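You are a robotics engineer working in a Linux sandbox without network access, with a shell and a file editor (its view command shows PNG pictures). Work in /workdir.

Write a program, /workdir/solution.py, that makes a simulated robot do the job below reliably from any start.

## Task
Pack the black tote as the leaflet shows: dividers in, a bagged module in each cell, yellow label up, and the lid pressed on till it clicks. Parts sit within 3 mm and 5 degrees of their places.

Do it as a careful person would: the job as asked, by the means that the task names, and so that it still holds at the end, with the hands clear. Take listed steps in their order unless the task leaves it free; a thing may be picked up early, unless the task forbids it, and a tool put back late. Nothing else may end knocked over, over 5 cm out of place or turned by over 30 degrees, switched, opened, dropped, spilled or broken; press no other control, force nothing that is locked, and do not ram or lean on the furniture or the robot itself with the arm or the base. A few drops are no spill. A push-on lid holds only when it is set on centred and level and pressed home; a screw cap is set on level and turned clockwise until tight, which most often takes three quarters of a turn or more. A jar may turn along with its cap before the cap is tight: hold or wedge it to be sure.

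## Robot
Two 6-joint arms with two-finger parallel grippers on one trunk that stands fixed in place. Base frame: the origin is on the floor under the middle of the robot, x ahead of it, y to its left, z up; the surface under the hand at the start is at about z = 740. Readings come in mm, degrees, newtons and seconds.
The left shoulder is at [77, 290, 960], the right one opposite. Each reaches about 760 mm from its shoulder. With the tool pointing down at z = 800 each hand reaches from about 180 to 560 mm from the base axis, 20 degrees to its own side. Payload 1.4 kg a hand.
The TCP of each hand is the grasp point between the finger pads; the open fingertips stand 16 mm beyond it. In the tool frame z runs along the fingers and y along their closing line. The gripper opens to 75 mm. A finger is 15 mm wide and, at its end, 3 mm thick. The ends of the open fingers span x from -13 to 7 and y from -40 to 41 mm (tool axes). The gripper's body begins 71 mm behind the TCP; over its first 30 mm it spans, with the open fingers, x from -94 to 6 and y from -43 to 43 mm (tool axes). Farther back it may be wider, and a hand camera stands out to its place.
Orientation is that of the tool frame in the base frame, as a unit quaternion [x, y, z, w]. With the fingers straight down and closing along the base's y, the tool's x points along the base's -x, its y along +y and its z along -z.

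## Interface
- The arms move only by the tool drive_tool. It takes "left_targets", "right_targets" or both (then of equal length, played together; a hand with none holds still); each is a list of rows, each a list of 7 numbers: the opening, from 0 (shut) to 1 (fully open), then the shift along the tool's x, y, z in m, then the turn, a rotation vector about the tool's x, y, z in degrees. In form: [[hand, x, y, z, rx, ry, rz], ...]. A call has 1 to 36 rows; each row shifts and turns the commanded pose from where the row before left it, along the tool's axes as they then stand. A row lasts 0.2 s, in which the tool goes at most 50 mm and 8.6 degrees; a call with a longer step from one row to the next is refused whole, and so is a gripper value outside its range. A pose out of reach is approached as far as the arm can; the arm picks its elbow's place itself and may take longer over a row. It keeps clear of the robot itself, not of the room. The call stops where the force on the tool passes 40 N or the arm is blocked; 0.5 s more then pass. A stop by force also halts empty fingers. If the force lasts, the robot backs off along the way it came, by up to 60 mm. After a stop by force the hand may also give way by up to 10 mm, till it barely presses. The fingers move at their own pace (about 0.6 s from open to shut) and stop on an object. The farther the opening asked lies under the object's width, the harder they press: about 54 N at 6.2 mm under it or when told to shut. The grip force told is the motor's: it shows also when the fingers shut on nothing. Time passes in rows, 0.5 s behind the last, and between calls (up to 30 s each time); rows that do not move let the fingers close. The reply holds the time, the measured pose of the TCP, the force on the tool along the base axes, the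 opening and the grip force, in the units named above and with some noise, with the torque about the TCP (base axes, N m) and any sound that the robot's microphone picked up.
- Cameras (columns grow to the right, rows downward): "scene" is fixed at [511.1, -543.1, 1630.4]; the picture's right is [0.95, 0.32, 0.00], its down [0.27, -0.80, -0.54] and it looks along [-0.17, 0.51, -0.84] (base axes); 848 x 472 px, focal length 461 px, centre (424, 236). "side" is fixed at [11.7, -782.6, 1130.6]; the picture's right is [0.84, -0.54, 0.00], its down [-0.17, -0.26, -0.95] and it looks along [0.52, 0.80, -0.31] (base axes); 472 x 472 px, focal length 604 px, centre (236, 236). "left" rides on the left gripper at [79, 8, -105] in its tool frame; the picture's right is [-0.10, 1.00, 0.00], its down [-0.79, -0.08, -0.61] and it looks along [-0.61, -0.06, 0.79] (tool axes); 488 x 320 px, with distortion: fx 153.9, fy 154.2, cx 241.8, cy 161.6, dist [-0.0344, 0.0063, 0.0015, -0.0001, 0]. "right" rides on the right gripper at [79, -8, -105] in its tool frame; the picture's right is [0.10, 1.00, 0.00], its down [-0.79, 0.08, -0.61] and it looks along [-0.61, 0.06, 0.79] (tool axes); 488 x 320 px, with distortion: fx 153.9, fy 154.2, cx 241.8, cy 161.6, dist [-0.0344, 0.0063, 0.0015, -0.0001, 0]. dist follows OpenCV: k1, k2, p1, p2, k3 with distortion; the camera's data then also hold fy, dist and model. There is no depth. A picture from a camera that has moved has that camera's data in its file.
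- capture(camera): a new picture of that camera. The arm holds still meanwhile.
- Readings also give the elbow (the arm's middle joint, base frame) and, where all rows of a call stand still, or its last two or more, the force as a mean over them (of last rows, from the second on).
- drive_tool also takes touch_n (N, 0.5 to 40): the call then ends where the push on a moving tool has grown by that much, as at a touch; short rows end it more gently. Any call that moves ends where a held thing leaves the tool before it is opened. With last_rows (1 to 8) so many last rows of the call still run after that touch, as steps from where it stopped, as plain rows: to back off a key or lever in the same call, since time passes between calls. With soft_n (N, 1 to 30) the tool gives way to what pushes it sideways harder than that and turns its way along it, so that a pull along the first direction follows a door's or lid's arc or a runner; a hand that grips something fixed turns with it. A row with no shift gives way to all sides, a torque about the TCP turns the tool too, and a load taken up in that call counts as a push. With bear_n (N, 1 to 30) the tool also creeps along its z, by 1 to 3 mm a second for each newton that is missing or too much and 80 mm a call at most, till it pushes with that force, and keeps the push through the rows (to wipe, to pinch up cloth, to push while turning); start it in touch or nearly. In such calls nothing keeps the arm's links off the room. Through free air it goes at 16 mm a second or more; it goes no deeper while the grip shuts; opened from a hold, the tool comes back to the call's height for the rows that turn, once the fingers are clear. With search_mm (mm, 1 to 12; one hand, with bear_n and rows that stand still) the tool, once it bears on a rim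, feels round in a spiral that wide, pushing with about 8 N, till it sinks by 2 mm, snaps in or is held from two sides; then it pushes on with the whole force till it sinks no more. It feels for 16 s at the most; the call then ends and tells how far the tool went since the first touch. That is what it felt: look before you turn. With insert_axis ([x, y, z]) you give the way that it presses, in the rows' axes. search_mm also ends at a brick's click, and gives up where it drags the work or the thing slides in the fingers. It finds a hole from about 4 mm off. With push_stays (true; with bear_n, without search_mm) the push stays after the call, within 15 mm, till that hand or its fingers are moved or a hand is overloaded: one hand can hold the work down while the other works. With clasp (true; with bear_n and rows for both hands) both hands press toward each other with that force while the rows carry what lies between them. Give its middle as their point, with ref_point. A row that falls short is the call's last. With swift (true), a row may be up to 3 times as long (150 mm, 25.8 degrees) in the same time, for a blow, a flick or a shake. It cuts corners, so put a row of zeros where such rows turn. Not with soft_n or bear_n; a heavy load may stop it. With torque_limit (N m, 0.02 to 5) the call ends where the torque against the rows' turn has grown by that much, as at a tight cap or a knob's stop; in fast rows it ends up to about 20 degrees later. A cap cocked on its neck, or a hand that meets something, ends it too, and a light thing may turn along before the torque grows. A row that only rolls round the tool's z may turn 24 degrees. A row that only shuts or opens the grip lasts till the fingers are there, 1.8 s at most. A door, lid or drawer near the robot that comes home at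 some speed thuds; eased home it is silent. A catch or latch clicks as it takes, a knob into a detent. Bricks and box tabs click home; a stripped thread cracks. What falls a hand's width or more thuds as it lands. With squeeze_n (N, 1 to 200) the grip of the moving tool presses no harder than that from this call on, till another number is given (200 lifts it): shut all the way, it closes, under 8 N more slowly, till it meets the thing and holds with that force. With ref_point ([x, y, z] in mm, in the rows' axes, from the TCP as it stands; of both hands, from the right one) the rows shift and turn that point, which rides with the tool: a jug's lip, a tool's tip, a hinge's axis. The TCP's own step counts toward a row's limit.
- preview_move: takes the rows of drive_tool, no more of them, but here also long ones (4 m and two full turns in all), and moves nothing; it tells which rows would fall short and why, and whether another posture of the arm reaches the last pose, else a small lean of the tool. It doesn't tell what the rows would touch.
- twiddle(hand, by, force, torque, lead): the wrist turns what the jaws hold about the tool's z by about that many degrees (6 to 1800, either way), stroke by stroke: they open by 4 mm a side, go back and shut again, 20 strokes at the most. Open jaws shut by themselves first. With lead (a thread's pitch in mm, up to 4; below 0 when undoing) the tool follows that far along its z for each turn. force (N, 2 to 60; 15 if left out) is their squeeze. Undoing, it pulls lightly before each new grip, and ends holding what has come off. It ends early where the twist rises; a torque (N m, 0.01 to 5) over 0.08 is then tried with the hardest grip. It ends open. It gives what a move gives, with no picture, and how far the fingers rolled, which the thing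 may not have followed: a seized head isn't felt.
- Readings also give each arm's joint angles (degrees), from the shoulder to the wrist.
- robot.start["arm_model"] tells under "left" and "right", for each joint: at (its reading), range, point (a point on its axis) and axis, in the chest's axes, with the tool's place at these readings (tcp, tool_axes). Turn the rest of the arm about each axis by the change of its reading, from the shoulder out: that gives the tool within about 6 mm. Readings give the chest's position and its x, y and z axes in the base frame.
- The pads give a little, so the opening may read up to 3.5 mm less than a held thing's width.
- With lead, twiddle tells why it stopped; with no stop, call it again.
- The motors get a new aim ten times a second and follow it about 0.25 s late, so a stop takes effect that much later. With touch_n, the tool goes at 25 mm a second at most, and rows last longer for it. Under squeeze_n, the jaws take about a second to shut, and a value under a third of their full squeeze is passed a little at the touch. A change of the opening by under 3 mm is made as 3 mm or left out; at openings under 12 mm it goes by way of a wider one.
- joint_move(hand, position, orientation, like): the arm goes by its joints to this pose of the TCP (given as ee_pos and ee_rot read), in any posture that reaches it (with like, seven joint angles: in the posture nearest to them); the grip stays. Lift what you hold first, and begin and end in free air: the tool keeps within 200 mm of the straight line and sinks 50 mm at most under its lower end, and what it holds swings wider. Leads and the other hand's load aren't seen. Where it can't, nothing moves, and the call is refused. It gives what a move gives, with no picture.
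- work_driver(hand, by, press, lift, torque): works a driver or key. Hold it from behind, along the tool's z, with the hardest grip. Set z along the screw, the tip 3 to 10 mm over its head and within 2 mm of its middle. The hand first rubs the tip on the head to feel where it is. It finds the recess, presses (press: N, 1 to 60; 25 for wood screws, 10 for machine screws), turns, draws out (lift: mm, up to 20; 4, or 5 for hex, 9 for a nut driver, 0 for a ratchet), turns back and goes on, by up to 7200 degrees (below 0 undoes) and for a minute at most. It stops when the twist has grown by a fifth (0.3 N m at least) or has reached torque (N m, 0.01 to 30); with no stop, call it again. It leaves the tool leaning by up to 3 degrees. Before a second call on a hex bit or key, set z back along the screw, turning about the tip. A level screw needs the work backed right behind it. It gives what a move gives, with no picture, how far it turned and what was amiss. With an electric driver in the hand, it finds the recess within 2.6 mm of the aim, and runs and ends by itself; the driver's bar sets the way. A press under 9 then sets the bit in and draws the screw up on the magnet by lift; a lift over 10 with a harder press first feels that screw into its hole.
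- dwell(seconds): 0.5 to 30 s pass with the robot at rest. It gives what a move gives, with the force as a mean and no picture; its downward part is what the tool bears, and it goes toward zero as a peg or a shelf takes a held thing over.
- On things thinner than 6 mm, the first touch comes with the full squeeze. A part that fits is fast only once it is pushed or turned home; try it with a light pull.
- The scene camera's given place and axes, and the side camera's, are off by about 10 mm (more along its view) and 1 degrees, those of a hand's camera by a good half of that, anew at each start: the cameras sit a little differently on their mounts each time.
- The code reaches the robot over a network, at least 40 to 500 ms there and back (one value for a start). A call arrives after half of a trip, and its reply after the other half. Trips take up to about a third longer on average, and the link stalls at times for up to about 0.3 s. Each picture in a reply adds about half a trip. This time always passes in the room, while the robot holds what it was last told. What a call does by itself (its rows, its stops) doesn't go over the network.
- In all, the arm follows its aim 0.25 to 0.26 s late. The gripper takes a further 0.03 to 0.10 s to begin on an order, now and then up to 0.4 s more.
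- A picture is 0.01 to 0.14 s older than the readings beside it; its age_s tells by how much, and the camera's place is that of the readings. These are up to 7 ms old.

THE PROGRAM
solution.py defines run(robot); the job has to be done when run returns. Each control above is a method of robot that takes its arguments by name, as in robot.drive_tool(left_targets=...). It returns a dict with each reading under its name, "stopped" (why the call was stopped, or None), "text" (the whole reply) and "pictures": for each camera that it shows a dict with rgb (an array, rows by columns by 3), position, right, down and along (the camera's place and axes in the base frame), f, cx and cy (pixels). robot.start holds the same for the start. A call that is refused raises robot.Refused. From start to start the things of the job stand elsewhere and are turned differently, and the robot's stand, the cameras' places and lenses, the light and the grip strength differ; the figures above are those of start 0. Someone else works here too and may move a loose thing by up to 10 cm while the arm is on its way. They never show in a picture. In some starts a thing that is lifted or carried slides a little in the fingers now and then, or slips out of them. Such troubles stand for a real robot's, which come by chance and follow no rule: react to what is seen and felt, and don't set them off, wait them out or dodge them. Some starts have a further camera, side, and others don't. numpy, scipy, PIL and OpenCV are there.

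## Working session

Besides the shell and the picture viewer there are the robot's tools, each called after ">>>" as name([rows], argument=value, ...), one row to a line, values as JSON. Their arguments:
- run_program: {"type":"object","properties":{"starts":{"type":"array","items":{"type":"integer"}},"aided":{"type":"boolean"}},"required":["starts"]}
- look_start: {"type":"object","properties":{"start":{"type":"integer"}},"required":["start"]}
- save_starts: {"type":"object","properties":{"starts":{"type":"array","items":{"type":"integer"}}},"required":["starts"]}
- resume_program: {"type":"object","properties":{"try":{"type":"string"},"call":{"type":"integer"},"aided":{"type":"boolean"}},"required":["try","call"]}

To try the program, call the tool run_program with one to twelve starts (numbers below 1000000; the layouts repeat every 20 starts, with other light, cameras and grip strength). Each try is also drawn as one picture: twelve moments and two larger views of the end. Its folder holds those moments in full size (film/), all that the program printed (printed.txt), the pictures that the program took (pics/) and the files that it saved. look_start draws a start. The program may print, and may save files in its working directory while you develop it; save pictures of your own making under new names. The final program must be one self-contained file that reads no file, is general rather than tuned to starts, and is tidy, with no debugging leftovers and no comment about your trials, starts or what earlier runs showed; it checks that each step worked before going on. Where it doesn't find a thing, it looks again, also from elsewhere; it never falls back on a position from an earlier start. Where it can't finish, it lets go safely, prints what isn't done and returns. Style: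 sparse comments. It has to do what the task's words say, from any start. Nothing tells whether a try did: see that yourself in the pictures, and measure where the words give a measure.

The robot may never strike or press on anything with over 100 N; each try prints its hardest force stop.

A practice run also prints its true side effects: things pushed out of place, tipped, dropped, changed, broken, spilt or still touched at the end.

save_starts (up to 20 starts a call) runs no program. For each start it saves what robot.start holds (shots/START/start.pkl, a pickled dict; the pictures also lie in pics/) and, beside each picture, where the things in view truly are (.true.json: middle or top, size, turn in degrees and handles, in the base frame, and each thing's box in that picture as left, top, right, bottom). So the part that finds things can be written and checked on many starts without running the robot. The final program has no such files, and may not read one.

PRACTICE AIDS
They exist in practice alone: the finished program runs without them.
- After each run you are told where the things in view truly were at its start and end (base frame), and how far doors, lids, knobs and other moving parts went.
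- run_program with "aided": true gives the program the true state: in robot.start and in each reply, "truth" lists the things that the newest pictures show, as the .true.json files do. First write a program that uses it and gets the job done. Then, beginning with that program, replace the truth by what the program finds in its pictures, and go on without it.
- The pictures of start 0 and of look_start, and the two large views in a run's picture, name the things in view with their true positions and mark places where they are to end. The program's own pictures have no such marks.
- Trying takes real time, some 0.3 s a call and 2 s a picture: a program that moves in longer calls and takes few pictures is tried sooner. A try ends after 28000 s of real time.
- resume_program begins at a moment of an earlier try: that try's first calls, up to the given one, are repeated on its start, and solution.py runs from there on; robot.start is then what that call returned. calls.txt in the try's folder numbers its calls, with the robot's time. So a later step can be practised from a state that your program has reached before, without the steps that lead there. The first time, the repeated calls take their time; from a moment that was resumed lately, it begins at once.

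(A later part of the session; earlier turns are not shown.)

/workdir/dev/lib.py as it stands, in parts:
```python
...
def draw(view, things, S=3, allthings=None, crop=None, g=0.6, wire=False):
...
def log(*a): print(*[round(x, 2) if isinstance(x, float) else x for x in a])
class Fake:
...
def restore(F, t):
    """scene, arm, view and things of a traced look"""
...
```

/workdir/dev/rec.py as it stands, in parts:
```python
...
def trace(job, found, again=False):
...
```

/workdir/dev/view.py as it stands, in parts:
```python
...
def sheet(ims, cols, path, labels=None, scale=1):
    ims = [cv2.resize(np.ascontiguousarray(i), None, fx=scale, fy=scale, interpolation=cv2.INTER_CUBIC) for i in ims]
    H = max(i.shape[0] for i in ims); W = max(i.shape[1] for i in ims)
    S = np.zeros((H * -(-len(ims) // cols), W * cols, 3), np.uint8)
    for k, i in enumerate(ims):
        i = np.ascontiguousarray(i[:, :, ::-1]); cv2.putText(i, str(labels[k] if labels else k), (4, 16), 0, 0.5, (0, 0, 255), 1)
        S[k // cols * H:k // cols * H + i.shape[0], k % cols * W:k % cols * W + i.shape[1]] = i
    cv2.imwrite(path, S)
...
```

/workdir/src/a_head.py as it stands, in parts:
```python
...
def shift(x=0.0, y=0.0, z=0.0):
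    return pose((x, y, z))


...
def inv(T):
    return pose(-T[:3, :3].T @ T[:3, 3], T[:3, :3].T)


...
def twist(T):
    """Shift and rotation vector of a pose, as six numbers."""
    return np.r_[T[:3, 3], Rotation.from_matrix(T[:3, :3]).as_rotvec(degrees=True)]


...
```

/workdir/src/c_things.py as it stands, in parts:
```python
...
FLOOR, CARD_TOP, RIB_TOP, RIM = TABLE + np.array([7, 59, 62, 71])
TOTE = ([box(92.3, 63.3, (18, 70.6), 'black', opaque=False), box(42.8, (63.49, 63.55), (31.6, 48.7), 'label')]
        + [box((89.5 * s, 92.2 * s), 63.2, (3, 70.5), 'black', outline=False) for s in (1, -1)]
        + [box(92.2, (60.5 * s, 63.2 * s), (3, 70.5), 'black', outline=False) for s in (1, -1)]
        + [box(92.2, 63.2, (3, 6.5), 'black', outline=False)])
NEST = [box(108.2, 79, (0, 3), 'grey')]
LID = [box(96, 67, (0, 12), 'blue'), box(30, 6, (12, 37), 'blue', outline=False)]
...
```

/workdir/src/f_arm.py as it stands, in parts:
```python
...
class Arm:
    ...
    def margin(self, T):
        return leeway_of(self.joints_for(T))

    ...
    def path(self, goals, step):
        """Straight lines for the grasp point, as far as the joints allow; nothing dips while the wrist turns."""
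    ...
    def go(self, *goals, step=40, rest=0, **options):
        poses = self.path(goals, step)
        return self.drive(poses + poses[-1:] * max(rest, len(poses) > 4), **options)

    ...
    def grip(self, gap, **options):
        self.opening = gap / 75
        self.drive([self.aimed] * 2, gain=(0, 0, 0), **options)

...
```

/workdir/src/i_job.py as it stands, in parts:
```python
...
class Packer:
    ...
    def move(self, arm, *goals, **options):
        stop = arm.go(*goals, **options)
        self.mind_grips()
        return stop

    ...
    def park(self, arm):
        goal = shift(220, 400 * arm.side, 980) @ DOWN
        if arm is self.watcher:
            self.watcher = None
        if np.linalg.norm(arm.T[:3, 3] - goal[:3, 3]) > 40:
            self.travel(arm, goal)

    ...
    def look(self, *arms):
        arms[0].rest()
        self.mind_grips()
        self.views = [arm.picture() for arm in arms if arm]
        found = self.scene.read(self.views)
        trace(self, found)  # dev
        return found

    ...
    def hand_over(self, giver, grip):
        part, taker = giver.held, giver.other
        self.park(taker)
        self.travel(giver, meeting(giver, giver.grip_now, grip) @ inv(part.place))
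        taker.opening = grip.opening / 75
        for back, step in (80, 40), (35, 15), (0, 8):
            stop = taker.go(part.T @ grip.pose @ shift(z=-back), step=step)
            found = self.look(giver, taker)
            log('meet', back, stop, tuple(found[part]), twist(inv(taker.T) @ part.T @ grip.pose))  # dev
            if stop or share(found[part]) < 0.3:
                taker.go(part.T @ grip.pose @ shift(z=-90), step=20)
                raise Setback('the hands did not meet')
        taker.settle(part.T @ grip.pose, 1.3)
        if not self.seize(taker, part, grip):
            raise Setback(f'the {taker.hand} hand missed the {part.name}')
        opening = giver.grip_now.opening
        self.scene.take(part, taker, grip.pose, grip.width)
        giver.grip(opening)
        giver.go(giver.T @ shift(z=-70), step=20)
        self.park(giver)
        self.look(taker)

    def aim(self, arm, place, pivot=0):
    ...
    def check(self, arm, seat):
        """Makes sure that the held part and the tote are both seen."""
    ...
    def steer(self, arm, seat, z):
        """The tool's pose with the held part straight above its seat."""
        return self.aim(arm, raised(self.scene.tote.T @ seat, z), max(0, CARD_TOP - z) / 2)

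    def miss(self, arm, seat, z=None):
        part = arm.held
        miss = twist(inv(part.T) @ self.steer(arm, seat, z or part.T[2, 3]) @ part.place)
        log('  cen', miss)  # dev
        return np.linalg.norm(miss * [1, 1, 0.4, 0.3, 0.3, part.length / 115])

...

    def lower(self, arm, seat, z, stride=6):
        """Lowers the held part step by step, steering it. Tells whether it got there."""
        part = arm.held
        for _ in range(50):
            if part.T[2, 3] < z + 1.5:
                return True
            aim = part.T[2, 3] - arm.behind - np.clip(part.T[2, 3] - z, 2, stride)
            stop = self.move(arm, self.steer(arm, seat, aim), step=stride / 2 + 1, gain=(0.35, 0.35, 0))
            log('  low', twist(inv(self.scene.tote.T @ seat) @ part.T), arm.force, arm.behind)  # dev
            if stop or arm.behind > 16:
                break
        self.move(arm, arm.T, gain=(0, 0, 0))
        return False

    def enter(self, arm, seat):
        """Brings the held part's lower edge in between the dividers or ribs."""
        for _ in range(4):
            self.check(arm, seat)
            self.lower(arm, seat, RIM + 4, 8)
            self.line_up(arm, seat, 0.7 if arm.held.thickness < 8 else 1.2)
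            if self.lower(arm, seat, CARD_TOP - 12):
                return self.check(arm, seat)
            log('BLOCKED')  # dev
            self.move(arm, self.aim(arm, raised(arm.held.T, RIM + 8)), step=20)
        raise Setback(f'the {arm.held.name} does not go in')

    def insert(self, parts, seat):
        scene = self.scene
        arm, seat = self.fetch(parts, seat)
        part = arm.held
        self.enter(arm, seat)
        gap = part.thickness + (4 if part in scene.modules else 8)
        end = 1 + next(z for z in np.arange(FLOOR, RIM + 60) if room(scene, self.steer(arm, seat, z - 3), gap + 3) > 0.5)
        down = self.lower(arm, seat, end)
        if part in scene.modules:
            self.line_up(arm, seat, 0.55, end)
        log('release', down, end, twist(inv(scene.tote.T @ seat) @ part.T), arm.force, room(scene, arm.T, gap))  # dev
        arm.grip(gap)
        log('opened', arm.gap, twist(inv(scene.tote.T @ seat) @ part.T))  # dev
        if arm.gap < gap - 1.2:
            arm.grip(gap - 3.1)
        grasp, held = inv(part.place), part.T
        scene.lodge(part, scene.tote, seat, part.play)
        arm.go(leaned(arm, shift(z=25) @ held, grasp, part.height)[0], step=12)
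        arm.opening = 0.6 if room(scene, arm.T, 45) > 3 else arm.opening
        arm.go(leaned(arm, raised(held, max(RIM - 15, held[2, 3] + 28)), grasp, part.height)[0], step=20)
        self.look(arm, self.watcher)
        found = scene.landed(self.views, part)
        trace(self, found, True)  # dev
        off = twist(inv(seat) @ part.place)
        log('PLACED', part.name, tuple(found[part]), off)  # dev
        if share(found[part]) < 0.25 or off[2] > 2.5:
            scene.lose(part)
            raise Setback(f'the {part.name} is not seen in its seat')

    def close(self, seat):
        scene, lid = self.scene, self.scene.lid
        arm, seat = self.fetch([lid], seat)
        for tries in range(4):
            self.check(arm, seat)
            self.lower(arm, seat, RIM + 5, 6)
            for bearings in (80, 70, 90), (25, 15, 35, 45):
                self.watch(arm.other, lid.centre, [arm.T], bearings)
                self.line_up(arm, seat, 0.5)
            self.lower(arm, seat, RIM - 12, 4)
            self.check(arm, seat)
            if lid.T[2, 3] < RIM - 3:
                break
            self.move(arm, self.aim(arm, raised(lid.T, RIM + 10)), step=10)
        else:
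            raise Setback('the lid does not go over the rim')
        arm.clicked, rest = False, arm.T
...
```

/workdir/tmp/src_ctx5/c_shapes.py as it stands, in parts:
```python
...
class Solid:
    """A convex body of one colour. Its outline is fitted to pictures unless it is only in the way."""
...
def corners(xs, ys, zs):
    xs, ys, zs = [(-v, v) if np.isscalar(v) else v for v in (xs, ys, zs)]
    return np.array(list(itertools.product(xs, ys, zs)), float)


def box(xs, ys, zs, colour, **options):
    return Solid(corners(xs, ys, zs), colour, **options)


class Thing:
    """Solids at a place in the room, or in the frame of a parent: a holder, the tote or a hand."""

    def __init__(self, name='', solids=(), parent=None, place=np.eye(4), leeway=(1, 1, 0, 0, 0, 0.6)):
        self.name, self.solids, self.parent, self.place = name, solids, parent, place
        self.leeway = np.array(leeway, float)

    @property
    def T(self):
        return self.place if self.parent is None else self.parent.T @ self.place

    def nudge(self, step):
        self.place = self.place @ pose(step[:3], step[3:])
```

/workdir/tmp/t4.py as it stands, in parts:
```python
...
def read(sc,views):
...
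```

```bash
cd /workdir && python3 - <<'E'
def sub(p,a,b,n=1):
    s=open(p).read(); assert s.count(a)>=1,(p,a); open(p,'w').write(s.replace(a,b))
sub('src/c_things.py','''TOTE = ([box(92.3, 63.3, (18, 70.6), 'black', opaque=False), box(42.8, (63.49, 63.55), (31.6, 48.7), 'label')]
        + [box((89.5 * s, 92.2 * s), 63.2, (3, 70.5), 'black', outline=False) for s in (1, -1)]
        + [box(92.2, (60.5 * s, 63.2 * s), (3, 70.5), 'black', outline=False) for s in (1, -1)]
        + [box(92.2, 63.2, (3, 6.5), 'black', outline=False)])
''','''TOTE = ([rounded_box(92.3, 63.3, (18, 70.6), 3.8, 'black', opaque=False), box(42.4, (63.49, 63.55), (33, 49), 'label')]
        + [box((89.5 * s, 92.2 * s), 60.5, (3, 70.5), 'black', outline=False) for s in (1, -1)]
        + [box(89.5, (60.5 * s, 63.2 * s), (3, 70.5), 'black', outline=False) for s in (1, -1)]
        + [box(89.5, 60.5, (3, 6.5), 'black', outline=False)])
''')
sub('src/c_shapes.py','''class Thing:''','''def rounded_box(x, y, zs, radius, colour, **options):
    angles = np.radians([0, 30, 60, 90])
    return Solid(np.vstack([corners(x - radius * (1 - np.cos(a)), y - radius * (1 - np.sin(a)), zs) for a in angles]), colour, **options)


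class Thing:''')
sub('src/i_job.py','''        for back, step in (80, 40), (35, 15), (0, 8):
            stop = taker.go(part.T @ grip.pose @ shift(z=-back), step=step)
            found = self.look(giver, taker)
            log('meet', back, stop, tuple(found[part]), twist(inv(taker.T) @ part.T @ grip.pose))  # dev
''','''        aside = max((shift(y=y, z=-80) for y in (120, -120)), key=lambda offset: taker.margin(part.T @ grip.pose @ offset))
        for offsets, step in ([aside], 40), ([shift(z=-80), shift(z=-35)], 20), ([np.eye(4)], 8):
            stop = taker.go(*[part.T @ grip.pose @ offset for offset in offsets], step=step)
            found = self.look(giver, taker)
            log('meet', stop, tuple(found[part]), twist(inv(taker.T) @ part.T @ grip.pose))  # dev
''')
sub('src/i_job.py','''        self.park(giver)
        self.look(taker)
''','''        self.park(giver)
''')
s=open('src/i_job.py').read()
i,j=s.index('    def miss('),s.index('    def lower(')
s=s[:i]+'''    def miss(self, arm, seat, z):
        part = arm.held
        miss = twist(inv(part.T) @ self.steer(arm, seat, z) @ part.place)
        log('  cen', miss)  # dev
        return np.linalg.norm(miss * [1, 1, 0.5, 0.3, 0.3, part.length / 115])

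    def line_up(self, arm, seat, within, heights):
        """Brings the held part straight above its seat, between two heights, till a look bears that out."""
        def height():
            return np.clip(arm.held.T[2, 3], *heights)

        for looks in range(5):
            for _ in range(6):
                if self.miss(arm, seat, height()) < within:
                    break
                self.move(arm, self.steer(arm, seat, height() - arm.behind), rest=2, gain=(0.6, 0.6, 0))
            self.check(arm, seat)
            if self.miss(arm, seat, height()) < within + 0.15 * (1 + looks):
                break

'''+s[j:]
open('src/i_job.py','w').write(s)
sub('src/i_job.py','0.7 if arm.held.thickness < 8 else 1.2)','0.8 if arm.held.thickness < 8 else 1.5, (RIM, RIM + 12))')
sub('src/i_job.py','self.line_up(arm, seat, 0.55, end)','self.line_up(arm, seat, 0.65, (end - 1.5, end + 3))')
sub('src/i_job.py','self.line_up(arm, seat, 0.5)','self.line_up(arm, seat, 0.6, (RIM + 3, RIM + 10))')
E
cat > tmp/t8.py <<'E'
import sys; sys.path.insert(0,'/workdir/dev')
from lib import *
F=Fake('017_start104'); TR=pickle.load(open('/workdir/runs/017_start104/trace.pkl','rb')); ims=[]
L=[i for i,t in enumerate(TR) if any(k==2 and c for k,T,c,f in t['things'])]
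print(L)
for i in (L[0]-1,L[0],L[-2],L[-1]):
    sc,arm,v=restore(F,TR[i]); ims.append(draw(v,sc.known,2))
sheet(ims,2,'tmp/a.png',range(4))
E
python3 tmp/t8.py; grep -n "plan lid" -A60 runs/017_start104/log.txt | grep -v "cen\|align" | cut -c1-130
```

```text
[197, 198, 199, 200, 201, 202, 203, 204, 205, 206, 207, 208, 209, 210, 211, 212, 213, 214, 215, 216, 217, 218, 219, 220, 221, 222]
582:p194 plan lid 0.33 (right,[0.0 0.0 34.3],[31.3 -0.0 177.3])
583-p195 at part (156,156) [305.5 -66.9 740.0]
584-p196 at part (142,142) [305.5 -66.9 740.0]
585-p196 gripped 11.50 50.10 [0.4 1.1 0.1] [0.9 0.3 0.3 -0.1 0.1 0.0]
587-p198 held (250,273) (60,62) off [-0.8 -0.2 26.9 0.3 0.1 -0.1]
588-p198   low [0.4 0.2 20.2 -0.0 -0.1 -0.1] [-7.4 -3.6 -1.0] 0.55
589-p198   low [0.1 1.4 15.3 0.2 0.0 -0.2] [2.5 1.5 0.7] 1.60
596-p200 held (257,267) (6,18) off [-1.3 -0.3 13.0 -0.1 -0.2 0.1]
603-p202 held (256,268) (5,18) off [-1.7 -0.6 11.7 -0.2 0.0 0.0]
611-p204 held (256,267) (4,18) off [0.3 0.9 11.2 0.1 0.0 -0.3]
619-p206 held (257,268) (4,18) off [0.0 -0.4 12.5 -0.1 -0.1 -0.0]
622-p208 held (262,272) (60,64) off [-0.1 0.1 12.8 -0.0 -0.0 0.0]
624-p208   low [-1.9 1.1 12.5 0.3 0.2 0.0] [-0.3 0.3 -1.3] 1.63
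625-p208   low [-2.1 1.4 9.0 0.4 0.3 0.0] [-2.7 -0.6 -0.3] 2.60
626-p208   low [-2.1 1.7 9.3 0.7 0.4 -0.0] [4.9 3.5 2.7] 6.72
627-p208   low [-1.4 2.2 8.7 0.8 0.3 -0.1] [3.6 2.3 4.7] 9.89
628-p208   low [-1.6 1.7 8.7 0.9 0.4 -0.0] [1.4 1.6 2.9] 13.80
629-p208   low [-1.3 2.0 7.7 0.6 0.2 -0.3] [0.4 -0.1 3.5] 17.50
630-p210 held (230,272) (59,64) off [0.0 -0.0 13.2 -0.1 -0.2 -0.2]
631-p212 held (259,277) (60,64) off [0.9 -2.7 19.3 -0.9 -0.9 -0.2]
632-p212   low [-0.5 -0.9 14.4 -0.6 -0.6 -0.0] [-0.5 0.0 0.4] 0.37
639-p214 held (258,268) (10,16) off [-1.2 -0.7 9.8 0.1 -0.3 -0.0]
```

View /workdir/tmp/a.png

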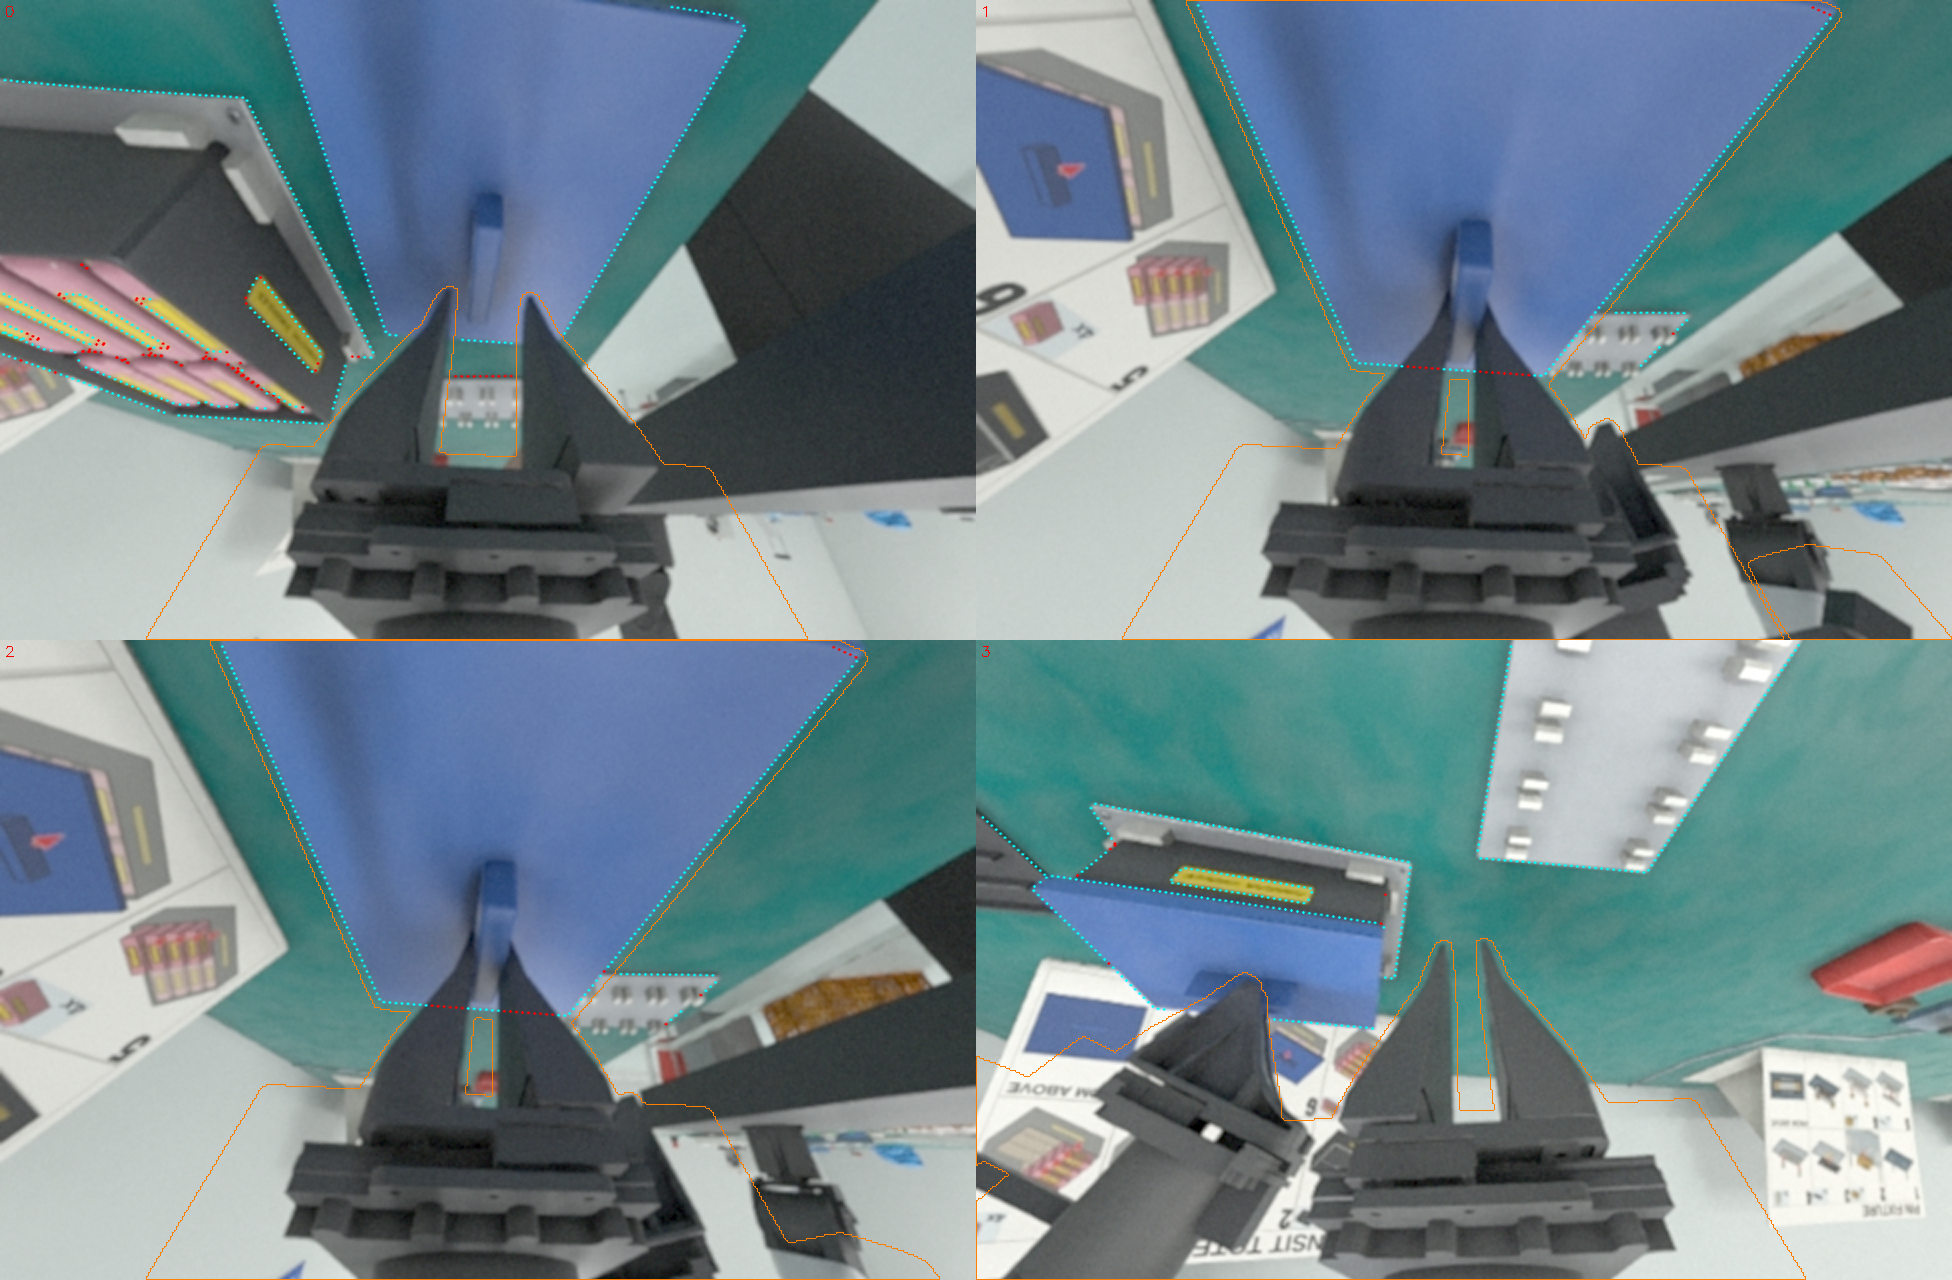

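```bash
cd /workdir && ls && wc -l src/*.py dev/*.py && cat build.sh && cat src/a_head.py src/b_kinematics.py src/c_shapes.py src/c_things.py
```

```text
build.sh
dev
pics
runs
shots
solution.py
src
start0
tmp
    74 src/a_head.py
    46 src/b_kinematics.py
    74 src/c_shapes.py
    45 src/c_things.py
   230 src/d_vision.py
   145 src/e_belief.py
   187 src/f_arm.py
   184 src/g_scene.py
   163 src/h_planning.py
   396 src/i_job.py
    50 dev/armfit.py
    75 dev/ba.py
    43 dev/base.py
    17 dev/bench.py
    36 dev/campose.py
    20 dev/dead.py
    30 dev/drops.py
    20 dev/err.py
    18 dev/events.py
    84 dev/fingerfit.py
    38 dev/geo.py
    34 dev/kin.py
    16 dev/lag.py
    62 dev/lib.py
    22 dev/m_collect.py
    39 dev/m_elbow.py
    27 dev/m_explore.py
    24 dev/m_servo.py
    12 dev/m_try.py
    17 dev/mods.py
    37 dev/needs.py
    34 dev/reach.py
    78 dev/rec.py
    12 dev/rect.py
    16 dev/rel.py
    71 dev/replay.py
    15 dev/routes.py
    24 dev/shares.py
    15 dev/show.py
    16 dev/slides.py
    14 dev/track.py
     8 dev/truth.py
    17 dev/view.py
  2585 total
#!/bin/bash
cd /workdir; cat src/*.py > solution.py
if [ -n "$1" ]; then cat dev/rec.py "$@" >> solution.py; fi
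python3 -c "import solution"
"""Packs the transit tote: short divider, three long dividers, eight bagged modules, lid."""
import collections
import functools
import itertools
import re

import cv2
import numpy as np
from scipy.spatial import ConvexHull
from scipy.spatial.transform import Rotation

TABLE = 740.0
SIDE = {'left': 1, 'right': -1}


# ---------------------------------------------------------------- poses (4 x 4, mm and degrees)

def pose(p=(0, 0, 0), rot=(0, 0, 0)):
    T = np.eye(4)
    T[:3, :3] = rot if np.ndim(rot) == 2 else Rotation.from_rotvec(rot, degrees=True).as_matrix()
    T[:3, 3] = p
    return T


def shift(x=0.0, y=0.0, z=0.0):
    return pose((x, y, z))


def turn(x=0.0, y=0.0, z=0.0):
    return pose(rot=(x, y, z))


def inv(T):
    return pose(-T[:3, :3].T @ T[:3, 3], T[:3, :3].T)


def apply(T, points):
    return np.asarray(points, float) @ T[:3, :3].T + T[:3, 3]


def twist(T):
    """Shift and rotation vector of a pose, as six numbers."""
    return np.r_[T[:3, 3], Rotation.from_matrix(T[:3, :3]).as_rotvec(degrees=True)]


def lever(T):
    """Turns a small twist of a frame into that of one fixed at T in it."""
    back, arm = T[:3, :3].T, np.radians(np.cross(np.eye(3), T[:3, 3]).T)
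    return np.block([[back, back @ arm], [0 * back, back]])


def yaw_of(T):
    return np.degrees(np.arctan2(T[1, 0], T[0, 0]))


def unit(v):
    return v / np.maximum(np.linalg.norm(v, axis=-1, keepdims=True), 1e-9)


def raised(T, z):
    return shift(z=z - T[2, 3]) @ T


def cheapest(option):
    return option[0]


DOWN = turn(y=180)



def camera_pose(picture):
    axes = np.array([picture['right'], picture['down'], picture['along']]).T
    return pose(picture['position'], Rotation.from_matrix(axes).as_matrix())


# ---------------------------------------------------------------- arm geometry

LOW = np.array([-148.0, -88, 31, -88, 2, -118])  # the elbow is kept from going straight
HIGH = np.array([173.0, 118, 175, 88, 178, 118])
UPPER_ARM, FOREARM, BEND = 264.0, np.hypot(245, 60), np.degrees(np.arctan2(60, 245))


def forward(side, q):
    """The tool's pose at these joint angles, and its twist for one degree of each joint."""
    points = np.array([[60, 0, 960], [80, 0, 960], [80, 0, 1224], [325, 0, 1284], [325, 0, 1210], [325, 0, 1210.0]])
    points[:, 1] = 300 * side
    axes = np.array([[0, 0, -side], [0, 1, 0], [0, 1, 0], [0, 1, 0], [side, 0, 0], [0, 0, side]], float)
    chain = np.eye(4)
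    for j, angle in enumerate(q - np.array([0, 0, 90, 90, 90, 0])):
        step = shift(*points[j]) @ turn(*axes[j] * angle) @ shift(*-points[j])
        points[j], axes[j] = apply(chain, points[j]), chain[:3, :3] @ axes[j]
        chain = chain @ step
    T = chain @ shift(281, 300 * side, 1043.7) @ DOWN
    moves = np.radians(np.cross(axes, T[:3, 3] - points))
    return T, np.hstack([moves @ T[:3, :3], axes @ T[:3, :3]]).T


def inverse(side, T):
    """Joint angles for one or many poses. Beyond the arm's length the elbow's angle goes on falling."""
    x, y, z = T[..., :3, 0], T[..., :3, 1], T[..., :3, 2]
    wrist = T[..., :3, 3] - 44 * x - 166.3 * z - [60, 300 * side, 960]
    heading = np.arctan2(wrist[..., 1], wrist[..., 0])
    out = np.stack([np.cos(heading), np.sin(heading), 0 * heading], -1)
    tilt = np.arctan2((z * out).sum(-1), -z[..., 2])
    u = (wrist * out).sum(-1) - 20 - 74 * np.sin(tilt)
    w = wrist[..., 2] + 74 * np.cos(tilt)
    cosine = (u * u + w * w - UPPER_ARM ** 2 - FOREARM ** 2) / (2 * UPPER_ARM * FOREARM)
    elbow = np.arccos(np.clip(cosine, -1, 1))
    shoulder = np.arctan2(u, w) - np.arctan2(FOREARM * np.sin(elbow), UPPER_ARM + FOREARM * np.cos(elbow))
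    axis = out * np.cos(tilt)[..., None] + np.sin(tilt)[..., None] * [0, 0, 1]
    q = np.degrees(np.stack([-side * heading, shoulder, elbow - np.maximum(cosine - 1, 0), np.pi - tilt - shoulder - elbow,
                             side * np.arcsin(np.cross(out, z)[..., 2]),
                             side * np.arctan2(-(y * axis).sum(-1), -(x * axis).sum(-1))], -1))
    return q + [0, 0, BEND, -BEND, 90, 0]


def leeway_of(q):
    """Degrees left to the nearest joint limit."""
    return np.minimum(q - LOW, HIGH - q).min(-1)

# ---------------------------------------------------------------- shapes

class Solid:
    """A convex body of one colour. Its outline is fitted to pictures unless it is only in the way."""

    def __init__(self, points, colour, outline=True, opaque=True):
        hull = ConvexHull(points)
        self.colour, self.outline, self.opaque = colour, outline, opaque
        self.points = hull.points[hull.vertices]
        self.middle = self.points.mean(0)
        self.radius = np.linalg.norm(self.points - self.middle, axis=1).max()
        self.planes, face = np.unique(hull.equations.round(5) + 0.0, axis=0, return_inverse=True)
        face = face.ravel()
        edges = [(*np.delete(corners, k), face[i], face[j])
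                 for i, corners in enumerate(hull.simplices)
                 for k, j in enumerate(hull.neighbors[i]) if face[i] < face[j]]
        edges = np.array(edges)
        self.ends, self.faces = hull.points[edges[:, :2]], edges[:, 2:]

    def silhouette(self, eye):
        front = self.planes[:, :3] @ eye + self.planes[:, 3] > 0
        return self.ends[front[self.faces[:, 0]] != front[self.faces[:, 1]]]

    def facing(self, eye):
        """Whether a flat solid on a body's face is seen from outside, and not edge on."""
        axis = np.ptp(self.points, axis=0).argmin()
        return unit(eye - self.middle)[axis] * np.sign(self.middle[axis]) > 0.25

    def cone(self, eye):
        """A ray can meet it only if it gets this far toward its middle."""
        clear = np.sum((self.middle - eye) ** 2) - self.radius ** 2
        return np.sqrt(clear) if clear > 0 else -np.inf

    def depth(self, eye, rays):
        """How far along each ray it is entered; infinite where it is missed."""
        gap = self.planes[:, :3] @ eye + self.planes[:, 3]
        rate = rays @ self.planes[:, :3].T
        t = -gap / np.where(np.abs(rate) < 1e-9, 1e-9, rate)
        near = np.where(rate < 0, t, -np.inf).max(1)
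        far = np.where(rate >= 0, t, np.inf).min(1)
        return np.where((near < far) & (far > 0), np.maximum(near, 0), np.inf)

    def distance(self, points):
        return (points @ self.planes[:, :3].T + self.planes[:, 3]).max(-1)


def corners(xs, ys, zs):
    xs, ys, zs = [(-v, v) if np.isscalar(v) else v for v in (xs, ys, zs)]
    return np.array(list(itertools.product(xs, ys, zs)), float)


def box(xs, ys, zs, colour, **options):
    return Solid(corners(xs, ys, zs), colour, **options)


def rounded_box(x, y, zs, radius, colour, **options):
    angles = np.radians([0, 30, 60, 90])
    return Solid(np.vstack([corners(x - radius * (1 - np.cos(a)), y - radius * (1 - np.sin(a)), zs) for a in angles]), colour, **options)


class Thing:
    """Solids at a place in the room, or in the frame of a parent: a holder, the tote or a hand."""

    def __init__(self, name='', solids=(), parent=None, place=np.eye(4), leeway=(1, 1, 0, 0, 0, 0.6)):
        self.name, self.solids, self.parent, self.place = name, solids, parent, place
        self.leeway = np.array(leeway, float)

    @property
    def T(self):
        return self.place if self.parent is None else self.parent.T @ self.place

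    def nudge(self, step):
        self.place = self.place @ pose(step[:3], step[3:])


def moved(solids, T):
    return [Solid(apply(T, s.points), s.colour, s.outline, s.opaque) for s in solids]


def card(length):
    points = np.vstack([corners(length / 2, 1.5, (22, 52)), corners(length / 2 - 3.5, 1.5, (0,))])
    return [Solid(points, 'card'), box(length / 2, 1.5, (51.99, 52.05), 'card top')]


def bagged_module(radius=4.3):
    cut = 0.29 * radius
    insets = [*itertools.permutations((0, radius, radius)), *itertools.permutations((cut, cut, radius))]
    points = np.vstack([corners(39 - a, 10.5 - b, (c, 58 - c)) for a, b, c in set(insets)])
    labels = [box(21.8, 5.0, (57.99, 58.05), 'label')] + [box(22, (10.49 * s, 10.55 * s), (38.8, 51.4), 'label') for s in (1, -1)]
    return [Solid(points, 'bag')] + labels


@functools.lru_cache(64)
def finger_pair(gap):
    # z, thickness, back edge's x, inner face's y
    sections = [(16, 2.6, -3.2, 0), (4.6, 5.3, -13, -0.2), (-8.8, 7.4, -25.4, 0.5), (-42.8, 21.3, -57.5, 3), (-64, 27, -75, 3)]
    solids = []
    for side in (1, -1):
        rings = [corners((back, 6.7), side * (gap / 2 + np.array([inner, thick])), (z,)) for z, thick, back, inner in sections]
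        solids += [Solid(np.vstack(pair), 'finger', outline=k < 3) for k, pair in enumerate(zip(rings, rings[1:]))]
    return solids


# Origins lie in the middle of the underside, with x along the length.
FLOOR, CARD_TOP, RIB_TOP, RIM = TABLE + np.array([7, 59, 62, 71])
TOTE = ([rounded_box(92.3, 63.3, (18, 70.6), 3.8, 'black', opaque=False), box(42.4, (63.49, 63.55), (33, 49), 'label')]
        + [box((89.5 * s, 92.2 * s), 60.5, (3, 70.5), 'black', outline=False) for s in (1, -1)]
        + [box(89.5, (60.5 * s, 63.2 * s), (3, 70.5), 'black', outline=False) for s in (1, -1)]
        + [box(89.5, 60.5, (3, 6.5), 'black', outline=False)])
NEST = [box(108.2, 79, (0, 3), 'grey')]
LID = [box(96, 67, (0, 12), 'blue'), box(30, 6, (12, 37), 'blue', outline=False)]
CARD_HOLDER = [box(70, 74, (0, 6), 'grey')] + [box((36 * s, 50 * s), 62, (6, 22), 'grey', outline=False) for s in (1, -1)]
BAG_HOLDER = [box(101, 101, (0, 5), 'black')] + [box(95, (y - 14, y + 14), (5, 15), 'black', outline=False) for y in (-81, -27, 27, 81)]
MODULE = bagged_module()
PALM = [box((-94, 9), 52, (-105, -62), 'finger'), box((-80, -8), 36, (-200, -100), 'finger')]
CAMERA = [box((62, 98), 26, (-125, -88), 'finger')]
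SURROUNDINGS = [box(900, 900, (-100, 0), ''), box(500, (-700, -510), (0, 900), ''),
                Solid(np.vstack([corners((110, 400), 330, (0,)), corners((205, 400), 330, (265,))]), '')]
```

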